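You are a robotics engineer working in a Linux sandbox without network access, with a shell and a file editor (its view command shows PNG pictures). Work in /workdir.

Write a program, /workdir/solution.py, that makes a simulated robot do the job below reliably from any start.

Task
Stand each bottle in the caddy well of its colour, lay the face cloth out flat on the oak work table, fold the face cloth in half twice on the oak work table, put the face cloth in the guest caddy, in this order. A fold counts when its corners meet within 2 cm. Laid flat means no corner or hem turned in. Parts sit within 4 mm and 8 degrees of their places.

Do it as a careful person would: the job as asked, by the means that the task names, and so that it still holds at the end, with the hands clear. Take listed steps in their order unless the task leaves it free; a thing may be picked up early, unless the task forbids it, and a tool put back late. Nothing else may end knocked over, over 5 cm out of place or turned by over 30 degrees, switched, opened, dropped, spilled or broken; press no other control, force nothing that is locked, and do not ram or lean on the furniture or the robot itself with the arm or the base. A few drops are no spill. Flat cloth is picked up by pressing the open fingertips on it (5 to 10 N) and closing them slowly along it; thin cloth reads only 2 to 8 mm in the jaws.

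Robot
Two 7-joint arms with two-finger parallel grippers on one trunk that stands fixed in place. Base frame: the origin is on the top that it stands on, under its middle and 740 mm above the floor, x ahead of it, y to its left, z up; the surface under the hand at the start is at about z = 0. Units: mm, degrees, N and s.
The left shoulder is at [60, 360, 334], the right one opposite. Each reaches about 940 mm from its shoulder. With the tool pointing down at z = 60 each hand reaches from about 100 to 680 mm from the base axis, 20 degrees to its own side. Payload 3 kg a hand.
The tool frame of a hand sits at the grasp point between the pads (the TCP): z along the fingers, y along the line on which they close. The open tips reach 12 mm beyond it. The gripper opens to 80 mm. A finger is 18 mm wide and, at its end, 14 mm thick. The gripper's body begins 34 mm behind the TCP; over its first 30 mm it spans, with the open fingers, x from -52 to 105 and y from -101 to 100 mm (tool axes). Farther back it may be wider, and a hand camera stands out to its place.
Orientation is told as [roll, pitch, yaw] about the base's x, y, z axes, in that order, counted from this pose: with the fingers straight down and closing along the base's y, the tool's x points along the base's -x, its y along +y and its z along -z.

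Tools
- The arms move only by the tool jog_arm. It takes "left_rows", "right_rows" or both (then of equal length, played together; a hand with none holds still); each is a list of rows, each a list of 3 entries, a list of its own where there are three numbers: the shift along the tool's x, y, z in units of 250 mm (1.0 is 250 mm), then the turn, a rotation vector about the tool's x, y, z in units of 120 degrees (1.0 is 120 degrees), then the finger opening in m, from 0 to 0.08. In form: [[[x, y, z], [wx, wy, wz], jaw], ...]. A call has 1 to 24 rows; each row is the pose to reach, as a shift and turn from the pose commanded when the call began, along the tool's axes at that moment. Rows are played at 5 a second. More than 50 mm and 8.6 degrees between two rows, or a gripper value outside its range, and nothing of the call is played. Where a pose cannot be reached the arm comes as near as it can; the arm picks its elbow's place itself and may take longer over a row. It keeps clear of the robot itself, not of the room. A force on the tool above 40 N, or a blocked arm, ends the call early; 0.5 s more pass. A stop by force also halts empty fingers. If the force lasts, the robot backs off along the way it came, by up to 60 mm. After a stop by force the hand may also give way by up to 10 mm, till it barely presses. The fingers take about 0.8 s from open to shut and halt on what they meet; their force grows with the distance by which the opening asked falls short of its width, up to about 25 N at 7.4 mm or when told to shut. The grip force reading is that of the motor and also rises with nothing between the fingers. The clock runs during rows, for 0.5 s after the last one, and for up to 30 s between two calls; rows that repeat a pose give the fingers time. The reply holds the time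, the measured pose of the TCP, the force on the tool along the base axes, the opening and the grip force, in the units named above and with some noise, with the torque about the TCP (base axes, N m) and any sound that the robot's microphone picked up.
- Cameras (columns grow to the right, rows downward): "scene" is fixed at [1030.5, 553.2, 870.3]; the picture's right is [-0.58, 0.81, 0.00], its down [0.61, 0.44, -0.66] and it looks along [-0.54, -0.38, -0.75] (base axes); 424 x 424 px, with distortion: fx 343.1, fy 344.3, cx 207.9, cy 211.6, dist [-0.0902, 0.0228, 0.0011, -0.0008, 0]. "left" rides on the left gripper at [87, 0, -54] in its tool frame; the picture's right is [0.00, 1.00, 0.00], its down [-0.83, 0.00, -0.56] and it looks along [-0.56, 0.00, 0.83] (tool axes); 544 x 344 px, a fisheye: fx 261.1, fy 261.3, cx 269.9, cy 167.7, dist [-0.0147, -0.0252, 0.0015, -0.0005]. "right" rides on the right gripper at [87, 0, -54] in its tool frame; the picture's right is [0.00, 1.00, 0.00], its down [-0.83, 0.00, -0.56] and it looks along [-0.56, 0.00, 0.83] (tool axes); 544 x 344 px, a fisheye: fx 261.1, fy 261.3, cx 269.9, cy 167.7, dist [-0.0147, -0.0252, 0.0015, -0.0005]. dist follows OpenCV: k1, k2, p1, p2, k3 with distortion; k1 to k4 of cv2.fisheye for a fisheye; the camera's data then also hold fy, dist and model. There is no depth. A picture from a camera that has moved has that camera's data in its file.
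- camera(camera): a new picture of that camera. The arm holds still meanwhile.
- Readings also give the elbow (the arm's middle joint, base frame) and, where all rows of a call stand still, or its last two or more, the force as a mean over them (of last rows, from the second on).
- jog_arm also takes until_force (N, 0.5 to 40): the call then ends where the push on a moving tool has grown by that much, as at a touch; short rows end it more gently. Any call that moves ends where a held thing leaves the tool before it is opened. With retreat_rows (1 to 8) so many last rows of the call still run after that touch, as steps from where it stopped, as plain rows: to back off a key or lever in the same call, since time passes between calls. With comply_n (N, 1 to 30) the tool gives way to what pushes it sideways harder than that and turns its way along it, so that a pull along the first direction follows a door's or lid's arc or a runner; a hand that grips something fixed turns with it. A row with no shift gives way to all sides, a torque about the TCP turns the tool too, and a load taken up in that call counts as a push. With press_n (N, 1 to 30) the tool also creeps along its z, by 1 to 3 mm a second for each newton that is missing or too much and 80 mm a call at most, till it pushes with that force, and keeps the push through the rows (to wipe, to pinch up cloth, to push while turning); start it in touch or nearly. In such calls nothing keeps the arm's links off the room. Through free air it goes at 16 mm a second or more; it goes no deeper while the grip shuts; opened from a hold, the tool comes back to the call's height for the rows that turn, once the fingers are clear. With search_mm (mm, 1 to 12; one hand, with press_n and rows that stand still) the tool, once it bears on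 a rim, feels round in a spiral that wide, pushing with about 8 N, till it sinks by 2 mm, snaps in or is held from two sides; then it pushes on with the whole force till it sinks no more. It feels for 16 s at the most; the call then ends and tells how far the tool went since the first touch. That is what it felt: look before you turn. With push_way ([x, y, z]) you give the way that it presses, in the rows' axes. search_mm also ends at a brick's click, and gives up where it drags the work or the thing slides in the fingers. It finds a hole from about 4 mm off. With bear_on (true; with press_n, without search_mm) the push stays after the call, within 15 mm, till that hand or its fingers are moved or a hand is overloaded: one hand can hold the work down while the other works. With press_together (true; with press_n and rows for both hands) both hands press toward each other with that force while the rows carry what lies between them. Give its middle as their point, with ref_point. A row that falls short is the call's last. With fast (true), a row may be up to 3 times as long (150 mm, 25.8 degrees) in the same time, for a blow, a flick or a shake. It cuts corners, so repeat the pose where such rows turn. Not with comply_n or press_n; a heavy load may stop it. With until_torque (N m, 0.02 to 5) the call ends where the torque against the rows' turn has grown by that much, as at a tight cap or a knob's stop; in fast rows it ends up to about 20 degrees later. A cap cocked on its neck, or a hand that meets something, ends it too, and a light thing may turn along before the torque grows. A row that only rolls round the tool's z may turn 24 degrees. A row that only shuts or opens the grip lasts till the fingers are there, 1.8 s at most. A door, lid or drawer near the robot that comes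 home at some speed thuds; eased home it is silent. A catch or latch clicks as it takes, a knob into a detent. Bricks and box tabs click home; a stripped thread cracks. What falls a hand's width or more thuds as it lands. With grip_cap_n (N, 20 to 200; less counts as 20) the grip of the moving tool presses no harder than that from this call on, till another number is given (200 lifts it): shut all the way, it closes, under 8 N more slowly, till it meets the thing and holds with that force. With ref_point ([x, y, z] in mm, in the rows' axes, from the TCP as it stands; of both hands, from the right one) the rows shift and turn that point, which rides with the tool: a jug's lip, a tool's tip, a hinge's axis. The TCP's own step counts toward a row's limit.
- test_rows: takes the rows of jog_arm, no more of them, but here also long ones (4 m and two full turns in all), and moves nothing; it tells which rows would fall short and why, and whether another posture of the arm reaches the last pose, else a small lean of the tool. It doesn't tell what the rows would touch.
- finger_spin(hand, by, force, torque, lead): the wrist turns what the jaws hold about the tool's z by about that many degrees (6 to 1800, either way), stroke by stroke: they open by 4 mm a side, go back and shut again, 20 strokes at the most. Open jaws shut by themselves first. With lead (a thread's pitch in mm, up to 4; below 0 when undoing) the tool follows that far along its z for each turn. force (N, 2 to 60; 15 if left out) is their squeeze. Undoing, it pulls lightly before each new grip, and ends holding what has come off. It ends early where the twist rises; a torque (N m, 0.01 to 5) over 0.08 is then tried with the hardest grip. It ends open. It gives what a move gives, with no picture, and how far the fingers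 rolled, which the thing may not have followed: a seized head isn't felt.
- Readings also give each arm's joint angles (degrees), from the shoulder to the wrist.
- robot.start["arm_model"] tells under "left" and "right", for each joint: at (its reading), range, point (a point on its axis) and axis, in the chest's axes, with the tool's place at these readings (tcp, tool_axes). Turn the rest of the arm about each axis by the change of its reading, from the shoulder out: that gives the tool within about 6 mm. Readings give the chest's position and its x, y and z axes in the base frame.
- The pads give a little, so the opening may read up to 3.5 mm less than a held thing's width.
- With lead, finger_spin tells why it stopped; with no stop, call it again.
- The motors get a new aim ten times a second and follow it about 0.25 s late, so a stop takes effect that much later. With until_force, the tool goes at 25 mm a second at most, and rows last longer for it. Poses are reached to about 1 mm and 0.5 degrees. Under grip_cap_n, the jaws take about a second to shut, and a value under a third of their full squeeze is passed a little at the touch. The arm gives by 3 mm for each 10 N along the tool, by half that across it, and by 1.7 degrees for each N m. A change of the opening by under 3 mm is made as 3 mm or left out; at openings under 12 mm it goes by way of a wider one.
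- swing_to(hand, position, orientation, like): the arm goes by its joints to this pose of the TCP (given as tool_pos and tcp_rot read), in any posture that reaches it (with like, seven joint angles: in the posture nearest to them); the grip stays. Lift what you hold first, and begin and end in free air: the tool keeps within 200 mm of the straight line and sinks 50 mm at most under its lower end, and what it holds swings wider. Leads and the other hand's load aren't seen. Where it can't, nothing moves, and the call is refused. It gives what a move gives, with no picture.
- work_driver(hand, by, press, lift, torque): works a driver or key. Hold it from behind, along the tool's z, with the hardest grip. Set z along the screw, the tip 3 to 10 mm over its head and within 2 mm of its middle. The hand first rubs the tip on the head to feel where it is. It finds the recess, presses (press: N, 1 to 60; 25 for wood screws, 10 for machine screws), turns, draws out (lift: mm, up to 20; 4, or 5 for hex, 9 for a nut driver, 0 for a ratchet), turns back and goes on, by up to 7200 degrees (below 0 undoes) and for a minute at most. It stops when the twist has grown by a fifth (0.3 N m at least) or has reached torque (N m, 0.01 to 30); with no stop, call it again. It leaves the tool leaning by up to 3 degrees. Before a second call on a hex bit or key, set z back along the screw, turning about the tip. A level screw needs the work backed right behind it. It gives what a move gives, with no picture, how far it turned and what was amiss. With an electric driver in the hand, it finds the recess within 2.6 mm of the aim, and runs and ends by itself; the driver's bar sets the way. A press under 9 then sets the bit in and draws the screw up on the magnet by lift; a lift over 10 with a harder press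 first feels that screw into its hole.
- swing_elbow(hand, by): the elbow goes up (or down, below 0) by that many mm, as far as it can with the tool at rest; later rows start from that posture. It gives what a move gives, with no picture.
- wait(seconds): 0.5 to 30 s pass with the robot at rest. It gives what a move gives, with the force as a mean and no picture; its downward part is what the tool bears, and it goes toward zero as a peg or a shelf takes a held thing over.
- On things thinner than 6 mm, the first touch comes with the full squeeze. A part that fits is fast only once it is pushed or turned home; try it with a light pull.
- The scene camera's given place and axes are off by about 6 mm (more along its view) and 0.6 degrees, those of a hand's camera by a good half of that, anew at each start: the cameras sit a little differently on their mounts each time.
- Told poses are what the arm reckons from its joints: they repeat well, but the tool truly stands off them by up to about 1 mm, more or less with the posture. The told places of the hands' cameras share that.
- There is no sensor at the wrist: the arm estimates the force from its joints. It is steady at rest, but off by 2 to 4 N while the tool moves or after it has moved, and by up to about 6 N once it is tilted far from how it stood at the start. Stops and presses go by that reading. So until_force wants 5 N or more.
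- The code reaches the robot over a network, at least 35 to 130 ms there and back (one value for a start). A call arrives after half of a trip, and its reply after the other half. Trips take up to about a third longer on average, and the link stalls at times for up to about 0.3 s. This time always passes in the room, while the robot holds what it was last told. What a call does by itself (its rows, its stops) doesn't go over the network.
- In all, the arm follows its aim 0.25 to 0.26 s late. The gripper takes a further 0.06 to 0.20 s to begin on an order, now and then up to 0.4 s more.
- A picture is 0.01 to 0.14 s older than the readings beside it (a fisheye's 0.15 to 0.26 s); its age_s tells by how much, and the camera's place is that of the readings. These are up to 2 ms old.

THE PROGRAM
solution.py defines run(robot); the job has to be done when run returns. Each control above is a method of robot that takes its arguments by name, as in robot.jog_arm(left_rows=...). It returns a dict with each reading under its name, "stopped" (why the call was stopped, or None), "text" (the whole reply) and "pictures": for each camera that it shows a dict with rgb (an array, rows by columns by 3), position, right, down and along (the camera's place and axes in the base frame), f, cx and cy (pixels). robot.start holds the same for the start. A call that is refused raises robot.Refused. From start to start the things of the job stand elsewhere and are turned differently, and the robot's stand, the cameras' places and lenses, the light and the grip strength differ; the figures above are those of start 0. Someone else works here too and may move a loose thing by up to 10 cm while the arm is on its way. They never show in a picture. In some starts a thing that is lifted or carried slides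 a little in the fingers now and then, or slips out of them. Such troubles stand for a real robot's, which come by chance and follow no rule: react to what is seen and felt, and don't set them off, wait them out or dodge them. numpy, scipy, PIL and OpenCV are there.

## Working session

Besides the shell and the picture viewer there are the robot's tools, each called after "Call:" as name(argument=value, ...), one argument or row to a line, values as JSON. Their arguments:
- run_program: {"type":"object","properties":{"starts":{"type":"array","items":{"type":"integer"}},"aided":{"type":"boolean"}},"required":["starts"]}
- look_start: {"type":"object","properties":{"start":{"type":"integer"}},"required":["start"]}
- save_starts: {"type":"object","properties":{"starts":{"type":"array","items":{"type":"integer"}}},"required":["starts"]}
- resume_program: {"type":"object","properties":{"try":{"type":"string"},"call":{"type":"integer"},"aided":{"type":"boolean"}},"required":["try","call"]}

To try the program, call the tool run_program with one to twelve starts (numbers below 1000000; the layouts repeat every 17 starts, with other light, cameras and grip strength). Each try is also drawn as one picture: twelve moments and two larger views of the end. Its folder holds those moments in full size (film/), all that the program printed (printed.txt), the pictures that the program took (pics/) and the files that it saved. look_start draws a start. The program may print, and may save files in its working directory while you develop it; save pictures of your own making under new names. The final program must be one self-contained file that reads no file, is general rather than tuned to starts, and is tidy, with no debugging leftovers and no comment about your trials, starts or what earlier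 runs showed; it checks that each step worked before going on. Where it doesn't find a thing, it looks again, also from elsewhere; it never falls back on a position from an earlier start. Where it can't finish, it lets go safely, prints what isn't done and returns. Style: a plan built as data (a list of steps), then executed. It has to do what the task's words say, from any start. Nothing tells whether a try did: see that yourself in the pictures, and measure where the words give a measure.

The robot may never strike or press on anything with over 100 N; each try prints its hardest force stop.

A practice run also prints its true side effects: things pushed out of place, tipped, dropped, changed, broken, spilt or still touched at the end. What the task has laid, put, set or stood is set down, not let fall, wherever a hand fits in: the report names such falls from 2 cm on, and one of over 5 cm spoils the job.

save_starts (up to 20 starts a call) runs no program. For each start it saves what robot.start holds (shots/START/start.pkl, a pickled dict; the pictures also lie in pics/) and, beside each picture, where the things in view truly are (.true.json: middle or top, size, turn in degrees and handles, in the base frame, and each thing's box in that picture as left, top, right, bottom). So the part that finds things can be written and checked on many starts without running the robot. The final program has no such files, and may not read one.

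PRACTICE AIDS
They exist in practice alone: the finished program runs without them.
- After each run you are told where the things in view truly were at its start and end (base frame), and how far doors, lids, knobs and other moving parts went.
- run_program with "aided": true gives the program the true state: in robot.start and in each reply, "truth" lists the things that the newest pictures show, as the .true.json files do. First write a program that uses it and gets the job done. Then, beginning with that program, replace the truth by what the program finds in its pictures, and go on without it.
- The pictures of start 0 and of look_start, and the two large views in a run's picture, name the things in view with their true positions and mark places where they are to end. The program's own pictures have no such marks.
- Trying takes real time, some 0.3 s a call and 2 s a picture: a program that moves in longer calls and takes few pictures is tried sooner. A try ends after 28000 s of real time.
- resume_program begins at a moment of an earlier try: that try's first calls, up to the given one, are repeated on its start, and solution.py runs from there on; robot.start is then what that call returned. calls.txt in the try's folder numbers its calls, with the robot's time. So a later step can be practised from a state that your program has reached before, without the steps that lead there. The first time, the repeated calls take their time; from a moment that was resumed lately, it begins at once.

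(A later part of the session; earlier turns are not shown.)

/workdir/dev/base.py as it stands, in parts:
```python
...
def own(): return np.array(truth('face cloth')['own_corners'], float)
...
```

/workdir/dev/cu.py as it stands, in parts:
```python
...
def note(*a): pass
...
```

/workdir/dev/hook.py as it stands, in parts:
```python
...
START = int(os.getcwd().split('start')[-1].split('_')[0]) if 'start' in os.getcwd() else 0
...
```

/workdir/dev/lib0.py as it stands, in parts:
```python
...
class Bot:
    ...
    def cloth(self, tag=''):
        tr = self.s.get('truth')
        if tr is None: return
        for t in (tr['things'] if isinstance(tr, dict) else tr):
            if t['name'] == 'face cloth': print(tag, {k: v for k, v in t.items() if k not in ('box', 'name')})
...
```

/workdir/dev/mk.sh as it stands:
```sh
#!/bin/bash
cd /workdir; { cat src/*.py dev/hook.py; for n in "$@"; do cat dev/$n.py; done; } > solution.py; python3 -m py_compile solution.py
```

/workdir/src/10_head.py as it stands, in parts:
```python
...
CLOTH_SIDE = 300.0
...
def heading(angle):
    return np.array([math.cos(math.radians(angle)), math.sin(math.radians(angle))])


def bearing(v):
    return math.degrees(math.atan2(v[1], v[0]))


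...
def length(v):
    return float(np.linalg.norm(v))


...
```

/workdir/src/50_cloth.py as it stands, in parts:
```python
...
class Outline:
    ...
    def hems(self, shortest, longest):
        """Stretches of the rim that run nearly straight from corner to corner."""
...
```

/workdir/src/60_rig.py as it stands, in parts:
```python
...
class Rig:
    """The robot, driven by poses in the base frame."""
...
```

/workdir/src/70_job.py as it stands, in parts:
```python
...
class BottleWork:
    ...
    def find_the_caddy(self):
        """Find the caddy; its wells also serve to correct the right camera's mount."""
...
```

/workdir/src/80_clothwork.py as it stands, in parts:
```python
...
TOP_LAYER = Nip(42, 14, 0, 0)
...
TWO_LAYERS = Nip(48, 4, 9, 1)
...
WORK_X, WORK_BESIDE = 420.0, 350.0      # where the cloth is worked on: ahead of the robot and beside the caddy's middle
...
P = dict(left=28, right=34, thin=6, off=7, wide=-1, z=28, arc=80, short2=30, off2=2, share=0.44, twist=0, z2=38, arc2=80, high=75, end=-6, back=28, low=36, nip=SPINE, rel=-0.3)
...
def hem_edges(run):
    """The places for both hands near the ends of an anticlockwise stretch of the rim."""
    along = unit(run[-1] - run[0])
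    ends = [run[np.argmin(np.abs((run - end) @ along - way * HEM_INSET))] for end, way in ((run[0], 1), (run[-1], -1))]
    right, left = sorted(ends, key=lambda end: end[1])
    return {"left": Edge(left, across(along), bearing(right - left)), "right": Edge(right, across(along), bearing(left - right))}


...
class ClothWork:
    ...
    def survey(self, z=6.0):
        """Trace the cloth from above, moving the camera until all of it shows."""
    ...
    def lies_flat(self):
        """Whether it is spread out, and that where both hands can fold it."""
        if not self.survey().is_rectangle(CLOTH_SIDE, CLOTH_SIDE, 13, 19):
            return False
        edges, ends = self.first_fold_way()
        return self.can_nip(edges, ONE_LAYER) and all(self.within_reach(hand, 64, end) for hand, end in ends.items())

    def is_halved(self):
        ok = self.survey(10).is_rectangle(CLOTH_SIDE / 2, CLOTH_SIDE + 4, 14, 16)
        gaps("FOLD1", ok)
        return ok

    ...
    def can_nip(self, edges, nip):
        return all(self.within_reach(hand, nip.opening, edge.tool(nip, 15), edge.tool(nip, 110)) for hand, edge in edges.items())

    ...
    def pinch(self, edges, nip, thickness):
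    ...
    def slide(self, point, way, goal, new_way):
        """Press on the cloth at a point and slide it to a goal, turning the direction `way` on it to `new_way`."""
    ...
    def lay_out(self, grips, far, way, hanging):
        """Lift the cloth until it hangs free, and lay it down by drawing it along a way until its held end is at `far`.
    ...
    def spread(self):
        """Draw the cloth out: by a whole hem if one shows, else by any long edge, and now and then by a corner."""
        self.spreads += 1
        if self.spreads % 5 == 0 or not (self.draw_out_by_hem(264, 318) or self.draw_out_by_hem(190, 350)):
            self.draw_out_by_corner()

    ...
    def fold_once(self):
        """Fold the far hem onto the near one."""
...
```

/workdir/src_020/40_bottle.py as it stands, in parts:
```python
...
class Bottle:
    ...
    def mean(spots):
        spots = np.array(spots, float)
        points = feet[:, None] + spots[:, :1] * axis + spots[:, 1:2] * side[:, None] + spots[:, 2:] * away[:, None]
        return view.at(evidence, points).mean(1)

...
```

```bash
cd /workdir; cat > dev/s11.py <<'E'
def draw_out_by_hem(self, shortest, longest):
    nip = (TOP_LAYER, TWO_LAYERS)[self.empty_nips % 2]
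    for hem in sorted(self.outline.hems(shortest, longest), key=lambda run: run[:, 0].mean()):
        edges = hem_edges(hem)
        inward = edges["left"].inward
        note("hem", hem[0], hem[-1], self.can_nip(edges, nip))
        if self.can_nip(edges, nip):
            self.pinch(edges, nip, 25)
            span = length(hem[-1] - hem[0])
            aside = (CLOTH_SIDE if abs(span - CLOTH_SIDE) < 36 else span) / 2 - P['aside']
            if P['rev']: self.lay_out({"left": (-aside, -90), "right": (aside, 90)}, np.array([385.0, self.work_y]), heading(180), 280)
            else: self.lay_out({"left": (aside, -90), "right": (-aside, 90)}, np.array([640.0, self.work_y]), heading(0), 280)
            return True
        if ((self.outline.rim - hem[0]) @ inward).max() < 0.65 * CLOTH_SIDE:
            self.slide((hem[0] + hem[-1]) / 2 + 50 * inward, bearing(inward), np.array([WORK_X, self.work_y]), 0.0)
            return True
    return False
ClothWork.draw_out_by_hem = draw_out_by_hem
_gaps = gaps
def gaps(tag, *a):
    if tag != 'FOLD1': return _gaps(tag, *a)
    c = own(); o = np.argsort(-c[:, 1]); L, R = o[:2], o[2:]
    top = lambda ij: (ij[0], ij[1]) if ij[0] in FAR else (ij[1], ij[0])
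    note(tag, *(c[t] - c[b] for t, b in (top(L), top(R))), '|', *a)
FAR = []
def run(robot):
    P.update(dict(left=25, right=29, off=8))
    V = [dict(rev=1, aside=20), dict(rev=0, aside=17), dict(rev=1, aside=17)][START % 3]
    P.update(V); note('VAR', V)
    rig = Rig(robot); job = BottleWork(rig); cloth = ClothWork(rig, job)
    job.find_the_caddy(); cloth.survey()
    for cycle in range(2):
        for _ in range(4):
            cloth.spread()
            if cloth.lies_flat(): break
        else: return
        FAR[:] = list(np.argsort(-own()[:, 0])[:2])
        cloth.fold_once(); cloth.is_halved()
E
dev/mk.sh base s11
```

```text
(no output)
```

Call:
run_program(
  starts=[0,1,2,3,4,5,6,7,8],
  aided=true,
)

```text
start 0: the program crashed; ended at 0 s after 0 calls; force stops 0; side effects: none; picture: runs/035_start0/film.png
truly, at the start (base frame, mm): after sun bottle middle [363.0, 375.0, 44.0], turned -102.0 degrees; bath foam bottle middle [443.0, 255.0, 44.0], turned -93.0 degrees; hand wash bottle middle [504.0, 411.0, 39.0], turned 60.0 degrees; bath salts bottle middle [363.0, 255.0, 37.0], turned -75.0 degrees; shampoo bottle middle [403.0, 315.0, 44.0], turned -66.0 degrees; face cloth middle [416.0, -17.0, 12.0], its own corners [[471.0, 97.0, 3.0], [387.0, 151.0, 3.0], [327.0, -131.0, 10.0], [445.0, -185.0, 3.0]], 43% lying open; oak work table top [353.0, 0.0, 0.0], turned -90.0 degrees; guest caddy top [340.0, -325.0, 5.0], turned -90.0 degrees; toiletries tray middle [403.0, 315.0, 6.0], turned -90.0 degrees; yellow t-shirt middle [641.0, -371.0, 32.0], its own corners (two of the hem, then the upper outer ends) [[562.0, -376.0, 1.0], [634.0, -367.0, 1.0], [690.0, -469.0, 1.0], [586.0, -294.0, 1.0]], the middle of its top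 edge [725.0, -393.0, 5.0], 20% lying open
truly, at the end (base frame, mm): after sun bottle middle [363.0, 375.0, 44.0], turned -102.0 degrees; bath foam bottle middle [443.0, 255.0, 44.0], turned -93.0 degrees; hand wash bottle middle [504.0, 411.0, 39.0], turned 60.0 degrees; bath salts bottle middle [363.0, 255.0, 37.0], turned -75.0 degrees; shampoo bottle middle [403.0, 315.0, 44.0], turned -66.0 degrees; face cloth middle [416.0, -17.0, 12.0], its own corners [[471.0, 97.0, 3.0], [387.0, 151.0, 3.0], [327.0, -131.0, 10.0], [445.0, -185.0, 3.0]], 43% lying open; oak work table top [353.0, 0.0, 0.0], turned -90.0 degrees; guest caddy top [340.0, -325.0, 5.0], turned -90.0 degrees; toiletries tray middle [403.0, 315.0, 6.0], turned -90.0 degrees; yellow t-shirt middle [641.0, -371.0, 32.0], its own corners (two of the hem, then the upper outer ends) [[562.0, -376.0, 1.0], [634.0, -367.0, 1.0], [690.0, -469.0, 1.0], [586.0, -294.0, 1.0]], the middle of its top edge [725.0, -393.0, 5.0], 20% lying open
Traceback (most recent call last):
  File "solution.py", line 1521, in run
    P.update(V); note('VAR', V)
                 ~~~~^^^^^^^^^^
  File "solution.py", line 1456, in note
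    print(f"[{r.state['t']:.0f}s w{_tm.time() - _T0:.0f} c{_C[0]} p{_N[0]}]", *[round(float(x), 2) if isinstance(x, (float, np.floating)) else x for x in a], extra, file=_LOG, flush=True)
              ^^^^^^^
AttributeError: 'NoneType' object has no attribute 'state'

start 1: the program crashed; ended at 0 s after 0 calls; force stops 0; side effects: none; picture: runs/035_start1/film.png
truly, at the start (base frame, mm): after sun bottle middle [333.0, 292.0, 44.0], turned -104.0 degrees; bath foam bottle middle [408.0, 169.0, 44.0], turned -95.0 degrees; hand wash bottle middle [413.0, 289.0, 44.0], turned -86.0 degrees; bath salts bottle middle [328.0, 172.0, 37.0], turned -77.0 degrees; shampoo bottle middle [371.0, 231.0, 44.0], turned -68.0 degrees; face cloth middle [306.0, -154.0, 14.0], its own corners [[365.0, -41.0, 3.0], [281.0, 13.0, 3.0], [215.0, -264.0, 11.0], [313.0, -313.0, 35.0]], 41% lying open; oak work table top [303.0, -100.0, 0.0], turned -90.0 degrees; guest caddy top [291.0, -425.0, 5.0], turned -90.0 degrees; toiletries tray middle [371.0, 231.0, 6.0], turned -92.0 degrees; guest caddy middle [328.0, -425.0, 14.0], turned -90.0 degrees; yellow t-shirt middle [591.0, -471.0, 32.0], its own corners (two of the hem, then the upper outer ends) [[512.0, -475.0, 1.0], [584.0, -467.0, 1.0], [640.0, -569.0, 1.0], [536.0, -394.0, 1.0]], the middle of its top edge [675.0, -493.0, 5.0], 20% lying open
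truly, at the end (base frame, mm): after sun bottle middle [333.0, 292.0, 44.0], turned -104.0 degrees; bath foam bottle middle [408.0, 169.0, 44.0], turned -95.0 degrees; hand wash bottle middle [413.0, 289.0, 44.0], turned -86.0 degrees; bath salts bottle middle [328.0, 172.0, 37.0], turned -77.0 degrees; shampoo bottle middle [371.0, 231.0, 44.0], turned -68.0 degrees; face cloth middle [306.0, -154.0, 14.0], its own corners [[365.0, -41.0, 3.0], [281.0, 13.0, 3.0], [215.0, -264.0, 11.0], [313.0, -313.0, 35.0]], 41% lying open; oak work table top [303.0, -100.0, 0.0], turned -90.0 degrees; guest caddy top [291.0, -425.0, 5.0], turned -90.0 degrees; toiletries tray middle [371.0, 231.0, 6.0], turned -92.0 degrees; guest caddy middle [328.0, -425.0, 14.0], turned -90.0 degrees; yellow t-shirt middle [591.0, -471.0, 32.0], its own corners (two of the hem, then the upper outer ends) [[512.0, -475.0, 1.0], [584.0, -467.0, 1.0], [640.0, -569.0, 1.0], [536.0, -394.0, 1.0]], the middle of its top edge [675.0, -493.0, 5.0], 20% lying open
Traceback (most recent call last):
  File "solution.py", line 1521, in run
    P.update(V); note('VAR', V)
                 ~~~~^^^^^^^^^^
  File "solution.py", line 1456, in note
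    print(f"[{r.state['t']:.0f}s w{_tm.time() - _T0:.0f} c{_C[0]} p{_N[0]}]", *[round(float(x), 2) if isinstance(x, (float, np.floating)) else x for x in a], extra, file=_LOG, flush=True)
              ^^^^^^^
AttributeError: 'NoneType' object has no attribute 'state'

start 2: the program crashed; ended at 0 s after 0 calls; force stops 0; side effects: none; picture: runs/035_start2/film.png
truly, at the start (base frame, mm): after sun bottle middle [377.0, 324.0, 44.0], turned -103.0 degrees; bath foam bottle middle [455.0, 202.0, 44.0], turned -94.0 degrees; hand wash bottle middle [481.0, 394.0, 39.0], turned -160.0 degrees; bath salts bottle middle [375.0, 204.0, 37.0], turned -76.0 degrees; shampoo bottle middle [416.0, 263.0, 44.0], turned -67.0 degrees; face cloth middle [364.0, -104.0, 14.0], its own corners [[428.0, 6.0, 3.0], [347.0, 65.0, 3.0], [267.0, -209.0, 11.0], [363.0, -264.0, 36.0]], 42% lying open; oak work table top [353.0, -50.0, 0.0], turned -90.0 degrees; guest caddy top [340.0, -375.0, 5.0], turned -90.0 degrees; toiletries tray middle [416.0, 263.0, 6.0], turned -91.0 degrees; guest caddy middle [378.0, -375.0, 14.0], turned -90.0 degrees; yellow t-shirt middle [641.0, -421.0, 32.0], its own corners (two of the hem, then the upper outer ends) [[562.0, -426.0, 1.0], [634.0, -417.0, 1.0], [690.0, -519.0, 1.0], [586.0, -344.0, 1.0]], the middle of its top edge [725.0, -443.0, 5.0], 20% lying open
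truly, at the end (base frame, mm): after sun bottle middle [377.0, 324.0, 44.0], turned -103.0 degrees; bath foam bottle middle [455.0, 202.0, 44.0], turned -94.0 degrees; hand wash bottle middle [481.0, 394.0, 39.0], turned -160.0 degrees; bath salts bottle middle [375.0, 204.0, 37.0], turned -76.0 degrees; shampoo bottle middle [416.0, 263.0, 44.0], turned -67.0 degrees; face cloth middle [364.0, -104.0, 14.0], its own corners [[428.0, 6.0, 3.0], [347.0, 65.0, 3.0], [267.0, -209.0, 11.0], [363.0, -264.0, 36.0]], 42% lying open; oak work table top [353.0, -50.0, 0.0], turned -90.0 degrees; guest caddy top [340.0, -375.0, 5.0], turned -90.0 degrees; toiletries tray middle [416.0, 263.0, 6.0], turned -91.0 degrees; guest caddy middle [378.0, -375.0, 14.0], turned -90.0 degrees; yellow t-shirt middle [641.0, -421.0, 32.0], its own corners (two of the hem, then the upper outer ends) [[562.0, -426.0, 1.0], [634.0, -417.0, 1.0], [690.0, -519.0, 1.0], [586.0, -344.0, 1.0]], the middle of its top edge [725.0, -443.0, 5.0], 20% lying open
Traceback (most recent call last):
  File "solution.py", line 1521, in run
    P.update(V); note('VAR', V)
                 ~~~~^^^^^^^^^^
  File "solution.py", line 1456, in note
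    print(f"[{r.state['t']:.0f}s w{_tm.time() - _T0:.0f} c{_C[0]} p{_N[0]}]", *[round(float(x), 2) if isinstance(x, (float, np.floating)) else x for x in a], extra, file=_LOG, flush=True)
              ^^^^^^^
AttributeError: 'NoneType' object has no attribute 'state'

start 3: the program crashed; ended at 0 s after 0 calls; force stops 0; side effects: none; picture: runs/035_start3/film.png
truly, at the start (base frame, mm): after sun bottle middle [311.0, 320.0, 44.0], turned -100.0 degrees; bath foam bottle middle [396.0, 203.0, 44.0], turned -91.0 degrees; hand wash bottle middle [405.0, 411.0, 39.0], turned -153.0 degrees; bath salts bottle middle [316.0, 200.0, 37.0], turned -73.0 degrees; shampoo bottle middle [354.0, 262.0, 44.0], turned -64.0 degrees; face cloth middle [315.0, -39.0, 12.0], its own corners [[377.0, 72.0, 3.0], [297.0, 131.0, 3.0], [218.0, -146.0, 10.0], [332.0, -209.0, 3.0]], 42% lying open; oak work table top [303.0, -50.0, 0.0], turned -90.0 degrees; guest caddy top [290.0, -375.0, 5.0], turned -90.0 degrees; toiletries tray middle [354.0, 262.0, 6.0], turned -88.0 degrees
truly, at the end (base frame, mm): after sun bottle middle [311.0, 320.0, 44.0], turned -100.0 degrees; bath foam bottle middle [396.0, 203.0, 44.0], turned -91.0 degrees; hand wash bottle middle [405.0, 411.0, 39.0], turned -153.0 degrees; bath salts bottle middle [316.0, 200.0, 37.0], turned -73.0 degrees; shampoo bottle middle [354.0, 262.0, 44.0], turned -64.0 degrees; face cloth middle [315.0, -39.0, 12.0], its own corners [[377.0, 72.0, 3.0], [297.0, 131.0, 3.0], [218.0, -146.0, 10.0], [332.0, -209.0, 3.0]], 42% lying open; oak work table top [303.0, -50.0, 0.0], turned -90.0 degrees; guest caddy top [290.0, -375.0, 5.0], turned -90.0 degrees; toiletries tray middle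 [354.0, 262.0, 6.0], turned -88.0 degrees
Traceback (most recent call last):
  File "solution.py", line 1521, in run
    P.update(V); note('VAR', V)
                 ~~~~^^^^^^^^^^
  File "solution.py", line 1456, in note
    print(f"[{r.state['t']:.0f}s w{_tm.time() - _T0:.0f} c{_C[0]} p{_N[0]}]", *[round(float(x), 2) if isinstance(x, (float, np.floating)) else x for x in a], extra, file=_LOG, flush=True)
              ^^^^^^^
AttributeError: 'NoneType' object has no attribute 'state'

start 4: the program crashed; ended at 0 s after 0 calls; force stops 0; side effects: none; picture: runs/035_start4/film.png
truly, at the start (base frame, mm): after sun bottle middle [363.0, 275.0, 44.0], turned -102.0 degrees; bath foam bottle middle [443.0, 155.0, 44.0], turned -93.0 degrees; hand wash bottle middle [462.0, 367.0, 39.0], turned -19.0 degrees; bath salts bottle middle [363.0, 155.0, 37.0], turned -75.0 degrees; shampoo bottle middle [403.0, 215.0, 44.0], turned -66.0 degrees; face cloth middle [411.0, -97.0, 12.0], its own corners [[455.0, 22.0, 3.0], [367.0, 68.0, 3.0], [332.0, -218.0, 10.0], [455.0, -262.0, 3.0]], 43% lying open; oak work table top [353.0, -100.0, 0.0], turned -90.0 degrees; guest caddy top [341.0, -425.0, 5.0], turned -90.0 degrees; toiletries tray middle [403.0, 215.0, 6.0], turned -90.0 degrees; yellow t-shirt middle [641.0, -471.0, 32.0], its own corners (two of the hem, then the upper outer ends) [[562.0, -475.0, 1.0], [634.0, -467.0, 1.0], [690.0, -569.0, 1.0], [586.0, -394.0, 1.0]], the middle of its top edge [725.0, -493.0, 5.0], 20% lying open; guest caddy middle [378.0, -425.0, 14.0], turned -90.0 degrees
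truly, at the end (base frame, mm): after sun bottle middle [363.0, 275.0, 44.0], turned -102.0 degrees; bath foam bottle middle [443.0, 155.0, 44.0], turned -93.0 degrees; hand wash bottle middle [462.0, 367.0, 39.0], turned -19.0 degrees; bath salts bottle middle [363.0, 155.0, 37.0], turned -75.0 degrees; shampoo bottle middle [403.0, 215.0, 44.0], turned -66.0 degrees; face cloth middle [411.0, -97.0, 12.0], its own corners [[455.0, 22.0, 3.0], [367.0, 68.0, 3.0], [332.0, -218.0, 10.0], [455.0, -262.0, 3.0]], 43% lying open; oak work table top [353.0, -100.0, 0.0], turned -90.0 degrees; guest caddy top [341.0, -425.0, 5.0], turned -90.0 degrees; toiletries tray middle [403.0, 215.0, 6.0], turned -90.0 degrees; yellow t-shirt middle [641.0, -471.0, 32.0], its own corners (two of the hem, then the upper outer ends) [[562.0, -475.0, 1.0], [634.0, -467.0, 1.0], [690.0, -569.0, 1.0], [586.0, -394.0, 1.0]], the middle of its top edge [725.0, -493.0, 5.0], 20% lying open; guest caddy middle [378.0, -425.0, 14.0], turned -90.0 degrees
Traceback (most recent call last):
  File "solution.py", line 1521, in run
    P.update(V); note('VAR', V)
                 ~~~~^^^^^^^^^^
  File "solution.py", line 1456, in note
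    print(f"[{r.state['t']:.0f}s w{_tm.time() - _T0:.0f} c{_C[0]} p{_N[0]}]", *[round(float(x), 2) if isinstance(x, (float, np.floating)) else x for x in a], extra, file=_LOG, flush=True)
              ^^^^^^^
AttributeError: 'NoneType' object has no attribute 'state'

start 5: the program crashed; ended at 0 s after 0 calls; force stops 0; side effects: none; picture: runs/035_start5/film.png
truly, at the start (base frame, mm): after sun bottle middle [370.0, 324.0, 44.0], turned -102.0 degrees; bath foam bottle middle [451.0, 205.0, 44.0], turned -93.0 degrees; hand wash bottle middle [440.0, 419.0, 39.0], turned 127.0 degrees; bath salts bottle middle [371.0, 204.0, 37.0], turned -75.0 degrees; shampoo bottle middle [411.0, 265.0, 44.0], turned -66.0 degrees; face cloth middle [344.0, -18.0, 12.0], its own corners [[411.0, 89.0, 3.0], [333.0, 152.0, 3.0], [242.0, -121.0, 10.0], [354.0, -189.0, 3.0]], 43% lying open; oak work table top [353.0, -50.0, 0.0], turned -90.0 degrees; guest caddy top [341.0, -375.0, 5.0], turned -90.0 degrees; toiletries tray middle [411.0, 265.0, 6.0], turned -90.0 degrees
truly, at the end (base frame, mm): after sun bottle middle [370.0, 324.0, 44.0], turned -102.0 degrees; bath foam bottle middle [451.0, 205.0, 44.0], turned -93.0 degrees; hand wash bottle middle [440.0, 419.0, 39.0], turned 127.0 degrees; bath salts bottle middle [371.0, 204.0, 37.0], turned -75.0 degrees; shampoo bottle middle [411.0, 265.0, 44.0], turned -66.0 degrees; face cloth middle [344.0, -18.0, 12.0], its own corners [[411.0, 89.0, 3.0], [333.0, 152.0, 3.0], [242.0, -121.0, 10.0], [354.0, -189.0, 3.0]], 43% lying open; oak work table top [353.0, -50.0, 0.0], turned -90.0 degrees; guest caddy top [341.0, -375.0, 5.0], turned -90.0 degrees; toiletries tray middle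 [411.0, 265.0, 6.0], turned -90.0 degrees
Traceback (most recent call last):
  File "solution.py", line 1521, in run
    P.update(V); note('VAR', V)
                 ~~~~^^^^^^^^^^
  File "solution.py", line 1456, in note
    print(f"[{r.state['t']:.0f}s w{_tm.time() - _T0:.0f} c{_C[0]} p{_N[0]}]", *[round(float(x), 2) if isinstance(x, (float, np.floating)) else x for x in a], extra, file=_LOG, flush=True)
              ^^^^^^^
AttributeError: 'NoneType' object has no attribute 'state'

start 6: the program crashed; ended at 0 s after 0 calls; force stops 0; side effects: none; picture: runs/035_start6/film.png
truly, at the start (base frame, mm): after sun bottle middle [363.0, 325.0, 44.0], turned -102.0 degrees; bath foam bottle middle [443.0, 205.0, 44.0], turned -93.0 degrees; hand wash bottle middle [492.0, 422.0, 39.0], turned -167.0 degrees; bath salts bottle middle [363.0, 205.0, 37.0], turned -75.0 degrees; shampoo bottle middle [403.0, 265.0, 44.0], turned -66.0 degrees; face cloth middle [376.0, -90.0, 12.0], its own corners [[428.0, 26.0, 3.0], [343.0, 78.0, 3.0], [289.0, -205.0, 10.0], [402.0, -256.0, 6.0]], 42% lying open; oak work table top [353.0, -50.0, 0.0], turned -90.0 degrees; guest caddy top [340.0, -375.0, 5.0], turned -90.0 degrees; toiletries tray middle [403.0, 265.0, 6.0], turned -90.0 degrees; yellow t-shirt middle [641.0, -421.0, 32.0], its own corners (two of the hem, then the upper outer ends) [[562.0, -425.0, 1.0], [634.0, -417.0, 1.0], [690.0, -519.0, 1.0], [586.0, -344.0, 1.0]], the middle of its top edge [725.0, -443.0, 5.0], 20% lying open; guest caddy middle [378.0, -375.0, 14.0], turned -90.0 degrees
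truly, at the end (base frame, mm): after sun bottle middle [363.0, 325.0, 44.0], turned -102.0 degrees; bath foam bottle middle [443.0, 205.0, 44.0], turned -93.0 degrees; hand wash bottle middle [492.0, 422.0, 39.0], turned -167.0 degrees; bath salts bottle middle [363.0, 205.0, 37.0], turned -75.0 degrees; shampoo bottle middle [403.0, 265.0, 44.0], turned -66.0 degrees; face cloth middle [376.0, -90.0, 12.0], its own corners [[428.0, 26.0, 3.0], [343.0, 78.0, 3.0], [289.0, -205.0, 10.0], [402.0, -256.0, 6.0]], 42% lying open; oak work table top [353.0, -50.0, 0.0], turned -90.0 degrees; guest caddy top [340.0, -375.0, 5.0], turned -90.0 degrees; toiletries tray middle [403.0, 265.0, 6.0], turned -90.0 degrees; yellow t-shirt middle [641.0, -421.0, 32.0], its own corners (two of the hem, then the upper outer ends) [[562.0, -425.0, 1.0], [634.0, -417.0, 1.0], [690.0, -519.0, 1.0], [586.0, -344.0, 1.0]], the middle of its top edge [725.0, -443.0, 5.0], 20% lying open; guest caddy middle [378.0, -375.0, 14.0], turned -90.0 degrees
Traceback (most recent call last):
  File "solution.py", line 1521, in run
    P.update(V); note('VAR', V)
                 ~~~~^^^^^^^^^^
  File "solution.py", line 1456, in note
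    print(f"[{r.state['t']:.0f}s w{_tm.time() - _T0:.0f} c{_C[0]} p{_N[0]}]", *[round(float(x), 2) if isinstance(x, (float, np.floating)) else x for x in a], extra, file=_LOG, flush=True)
              ^^^^^^^
AttributeError: 'NoneType' object has no attribute 'state'

start 7: the program crashed; ended at 0 s after 0 calls; force stops 0; side effects: none; picture: runs/035_start7/film.png
truly, at the start (base frame, mm): after sun bottle middle [313.0, 275.0, 44.0], turned -102.0 degrees; bath foam bottle middle [393.0, 155.0, 44.0], turned -93.0 degrees; hand wash bottle middle [385.0, 368.0, 39.0], turned 127.0 degrees; bath salts bottle middle [313.0, 155.0, 37.0], turned -75.0 degrees; shampoo bottle middle [353.0, 215.0, 44.0], turned -66.0 degrees; face cloth middle [338.0, -141.0, 12.0], its own corners [[389.0, -24.0, 3.0], [303.0, 26.0, 3.0], [252.0, -257.0, 10.0], [365.0, -306.0, 6.0]], 42% lying open; oak work table top [303.0, -100.0, 0.0], turned -90.0 degrees; guest caddy top [290.0, -425.0, 5.0], turned -90.0 degrees; toiletries tray middle [353.0, 215.0, 6.0], turned -90.0 degrees
truly, at the end (base frame, mm): after sun bottle middle [313.0, 275.0, 44.0], turned -102.0 degrees; bath foam bottle middle [393.0, 155.0, 44.0], turned -93.0 degrees; hand wash bottle middle [385.0, 368.0, 39.0], turned 127.0 degrees; bath salts bottle middle [313.0, 155.0, 37.0], turned -75.0 degrees; shampoo bottle middle [353.0, 215.0, 44.0], turned -66.0 degrees; face cloth middle [338.0, -141.0, 12.0], its own corners [[389.0, -24.0, 3.0], [303.0, 26.0, 3.0], [252.0, -257.0, 10.0], [365.0, -306.0, 6.0]], 42% lying open; oak work table top [303.0, -100.0, 0.0], turned -90.0 degrees; guest caddy top [290.0, -425.0, 5.0], turned -90.0 degrees; toiletries tray middle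 [353.0, 215.0, 6.0], turned -90.0 degrees
Traceback (most recent call last):
  File "solution.py", line 1521, in run
    P.update(V); note('VAR', V)
                 ~~~~^^^^^^^^^^
  File "solution.py", line 1456, in note
    print(f"[{r.state['t']:.0f}s w{_tm.time() - _T0:.0f} c{_C[0]} p{_N[0]}]", *[round(float(x), 2) if isinstance(x, (float, np.floating)) else x for x in a], extra, file=_LOG, flush=True)
              ^^^^^^^
AttributeError: 'NoneType' object has no attribute 'state'

start 8: the program crashed; ended at 0 s after 0 calls; force stops 0; side effects: none; picture: runs/035_start8/film.png
truly, at the start (base frame, mm): after sun bottle middle [381.0, 283.0, 44.0], turned -106.0 degrees; bath foam bottle middle [452.0, 158.0, 44.0], turned -97.0 degrees; hand wash bottle middle [438.0, 283.0, 44.0], turned 102.0 degrees; bath salts bottle middle [373.0, 164.0, 37.0], turned -79.0 degrees; shampoo bottle middle [417.0, 221.0, 44.0], turned -70.0 degrees; face cloth middle [378.0, -87.0, 12.0], its own corners [[429.0, 29.0, 3.0], [344.0, 80.0, 4.0], [292.0, -203.0, 10.0], [412.0, -254.0, 3.0]], 43% lying open; oak work table top [353.0, -100.0, 0.0], turned -90.0 degrees; guest caddy top [340.0, -425.0, 5.0], turned -90.0 degrees; toiletries tray middle [417.0, 221.0, 6.0], turned -94.0 degrees
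truly, at the end (base frame, mm): after sun bottle middle [381.0, 283.0, 44.0], turned -106.0 degrees; bath foam bottle middle [452.0, 158.0, 44.0], turned -97.0 degrees; hand wash bottle middle [438.0, 283.0, 44.0], turned 102.0 degrees; bath salts bottle middle [373.0, 164.0, 37.0], turned -79.0 degrees; shampoo bottle middle [417.0, 221.0, 44.0], turned -70.0 degrees; face cloth middle [378.0, -87.0, 12.0], its own corners [[429.0, 29.0, 3.0], [344.0, 80.0, 4.0], [292.0, -203.0, 10.0], [412.0, -254.0, 3.0]], 43% lying open; oak work table top [353.0, -100.0, 0.0], turned -90.0 degrees; guest caddy top [340.0, -425.0, 5.0], turned -90.0 degrees; toiletries tray middle [417.0, 221.0, 6.0], turned -94.0 degrees
Traceback (most recent call last):
  File "solution.py", line 1521, in run
    P.update(V); note('VAR', V)
                 ~~~~^^^^^^^^^^
  File "solution.py", line 1456, in note
    print(f"[{r.state['t']:.0f}s w{_tm.time() - _T0:.0f} c{_C[0]} p{_N[0]}]", *[round(float(x), 2) if isinstance(x, (float, np.floating)) else x for x in a], extra, file=_LOG, flush=True)
              ^^^^^^^
AttributeError: 'NoneType' object has no attribute 'state'
```

```bash
cd /workdir; cat dev/s11.py; echo ------; cat dev/base.py; echo -----; cat dev/mk.sh; echo ----; cat dev/hook.py
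```

```text
def draw_out_by_hem(self, shortest, longest):
    nip = (TOP_LAYER, TWO_LAYERS)[self.empty_nips % 2]
    for hem in sorted(self.outline.hems(shortest, longest), key=lambda run: run[:, 0].mean()):
        edges = hem_edges(hem)
        inward = edges["left"].inward
        note("hem", hem[0], hem[-1], self.can_nip(edges, nip))
        if self.can_nip(edges, nip):
            self.pinch(edges, nip, 25)
            span = length(hem[-1] - hem[0])
            aside = (CLOTH_SIDE if abs(span - CLOTH_SIDE) < 36 else span) / 2 - P['aside']
            if P['rev']: self.lay_out({"left": (-aside, -90), "right": (aside, 90)}, np.array([385.0, self.work_y]), heading(180), 280)
            else: self.lay_out({"left": (aside, -90), "right": (-aside, 90)}, np.array([640.0, self.work_y]), heading(0), 280)
            return True
        if ((self.outline.rim - hem[0]) @ inward).max() < 0.65 * CLOTH_SIDE:
            self.slide((hem[0] + hem[-1]) / 2 + 50 * inward, bearing(inward), np.array([WORK_X, self.work_y]), 0.0)
            return True
    return False
ClothWork.draw_out_by_hem = draw_out_by_hem
_gaps = gaps
def gaps(tag, *a):
    if tag != 'FOLD1': return _gaps(tag, *a)
    c = own(); o = np.argsort(-c[:, 1]); L, R = o[:2], o[2:]
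    top = lambda ij: (ij[0], ij[1]) if ij[0] in FAR else (ij[1], ij[0])
    note(tag, *(c[t] - c[b] for t, b in (top(L), top(R))), '|', *a)
FAR = []
def run(robot):
    P.update(dict(left=25, right=29, off=8))
    V = [dict(rev=1, aside=20), dict(rev=0, aside=17), dict(rev=1, aside=17)][START % 3]
    P.update(V); note('VAR', V)
    rig = Rig(robot); job = BottleWork(rig); cloth = ClothWork(rig, job)
    job.find_the_caddy(); cloth.survey()
    for cycle in range(2):
        for _ in range(4):
            cloth.spread()
            if cloth.lies_flat(): break
        else: return
        FAR[:] = list(np.argsort(-own()[:, 0])[:2])
        cloth.fold_once(); cloth.is_halved()
------
WORK_BESIDE = 315.0
def peek(r, tag, *a, cam='right'):
    r.call('camera', camera=cam); gaps(tag, *a)
def own(): return np.array(truth('face cloth')['own_corners'], float)
def prepare(robot):
    rig = Rig(robot); job = BottleWork(rig); cloth = ClothWork(rig, job)
    job.find_the_caddy(); cloth.survey()
    for _ in range(4):
        cloth.spread()
        if cloth.lies_flat(): break
    cloth.fold_once(); cloth.is_halved(); cloth.fold_again(); cloth.is_quartered()
    return rig, job, cloth
-----
#!/bin/bash
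cd /workdir; { cat src/*.py dev/hook.py; for n in "$@"; do cat dev/$n.py; done; } > solution.py; python3 -m py_compile solution.py
----


import pickle as _pk, time as _tm
np.set_printoptions(precision=2, suppress=True, linewidth=200)
_T0 = _tm.time()
_NAMES = dict(orange='after sun', blue='bath foam', green='hand wash', pink='bath salts', purple='shampoo')
_LOG = open('log.txt', 'w')
_RIG = [None]; _N = [0]; _C = [0]
def truth(name):
    out = {}
    for t in _RIG[0].state.get('truth') or []:
        if t['name'] == name: out.update(t)
    return out
def note(*a):
    r = _RIG[0]
    extra = ''
    for x in a:
        if isinstance(x, str) and x in _NAMES:
            t = truth(_NAMES[x] + ' bottle')
            if t: extra = f"TRUE {t['centre'][:2]} {t['foot_top_z'][0]} tilt {t['tilt']}"
        if isinstance(x, str) and x == 'cloth':
            t = truth('face cloth')
            if t: extra = f"TRUE {[[int(v) for v in c] for c in t['own_corners']]} top {t['top_z']} open {t['lies_open']}"
    print(f"[{r.state['t']:.0f}s w{_tm.time() - _T0:.0f} c{_C[0]} p{_N[0]}]", *[round(float(x), 2) if isinstance(x, (float, np.floating)) else x for x in a], extra, file=_LOG, flush=True)
_init, _call = Rig.__init__, Rig.call
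def _init2(self, robot):
    _RIG[0] = self; _init(self, robot)
def _call2(self, control, **k):
    rep = _call(self, control, **k); _C[0] += 1
    if control == 'camera':
        _N[0] += 1
        cam = k['camera']; pic = dict(rep['pictures'][cam])
        if cam != 'scene': pic.update(opening=self.width(cam), mount=self.mount[cam], gains=self.gains[cam], pose=self.pose(cam), hand=cam)
        _pk.dump((pic, rep.get('truth')), open(f'p{_N[0]:03d}.pkl', 'wb'))
        cv2.imwrite(f'my_p{_N[0]:03d}.png', pic['rgb'][:, :, ::-1])
    odd = [l for l in rep['text'].split('\n') if not l.startswith(('left_', 'right_', 't:', 'chest', 'left j', 'right j')) and 'changed by as much as was asked' not in l and 'stops so far' not in l and l.strip()]
    if odd and control != 'camera': note('!', control, [o[:230] for o in odd])
    return rep
Rig.__init__, Rig.call = _init2, _call2

import os
START = int(os.getcwd().split('start')[-1].split('_')[0]) if 'start' in os.getcwd() else 0
def gaps(tag, *a):
    t = truth('face cloth')
    if not t: return note(tag, *a)
    c = np.array(t['own_corners'], float); bay = truth('guest caddy').get('top', [0, 0, 0])
    g = [c[1] - c[0], c[2] - c[3]] if tag == 'FOLD1' else list(c[1:] - c[0]) + [round(max(length(p[:2] - q[:2]) for p in c for q in c))]
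    note(tag, *g, '|', *a, *(['mid', np.array(t['centre'][:2]) - bay[:2], 'bay', bay[:2], 'top', t['top_z']] if tag == 'STOWED' else []))
```

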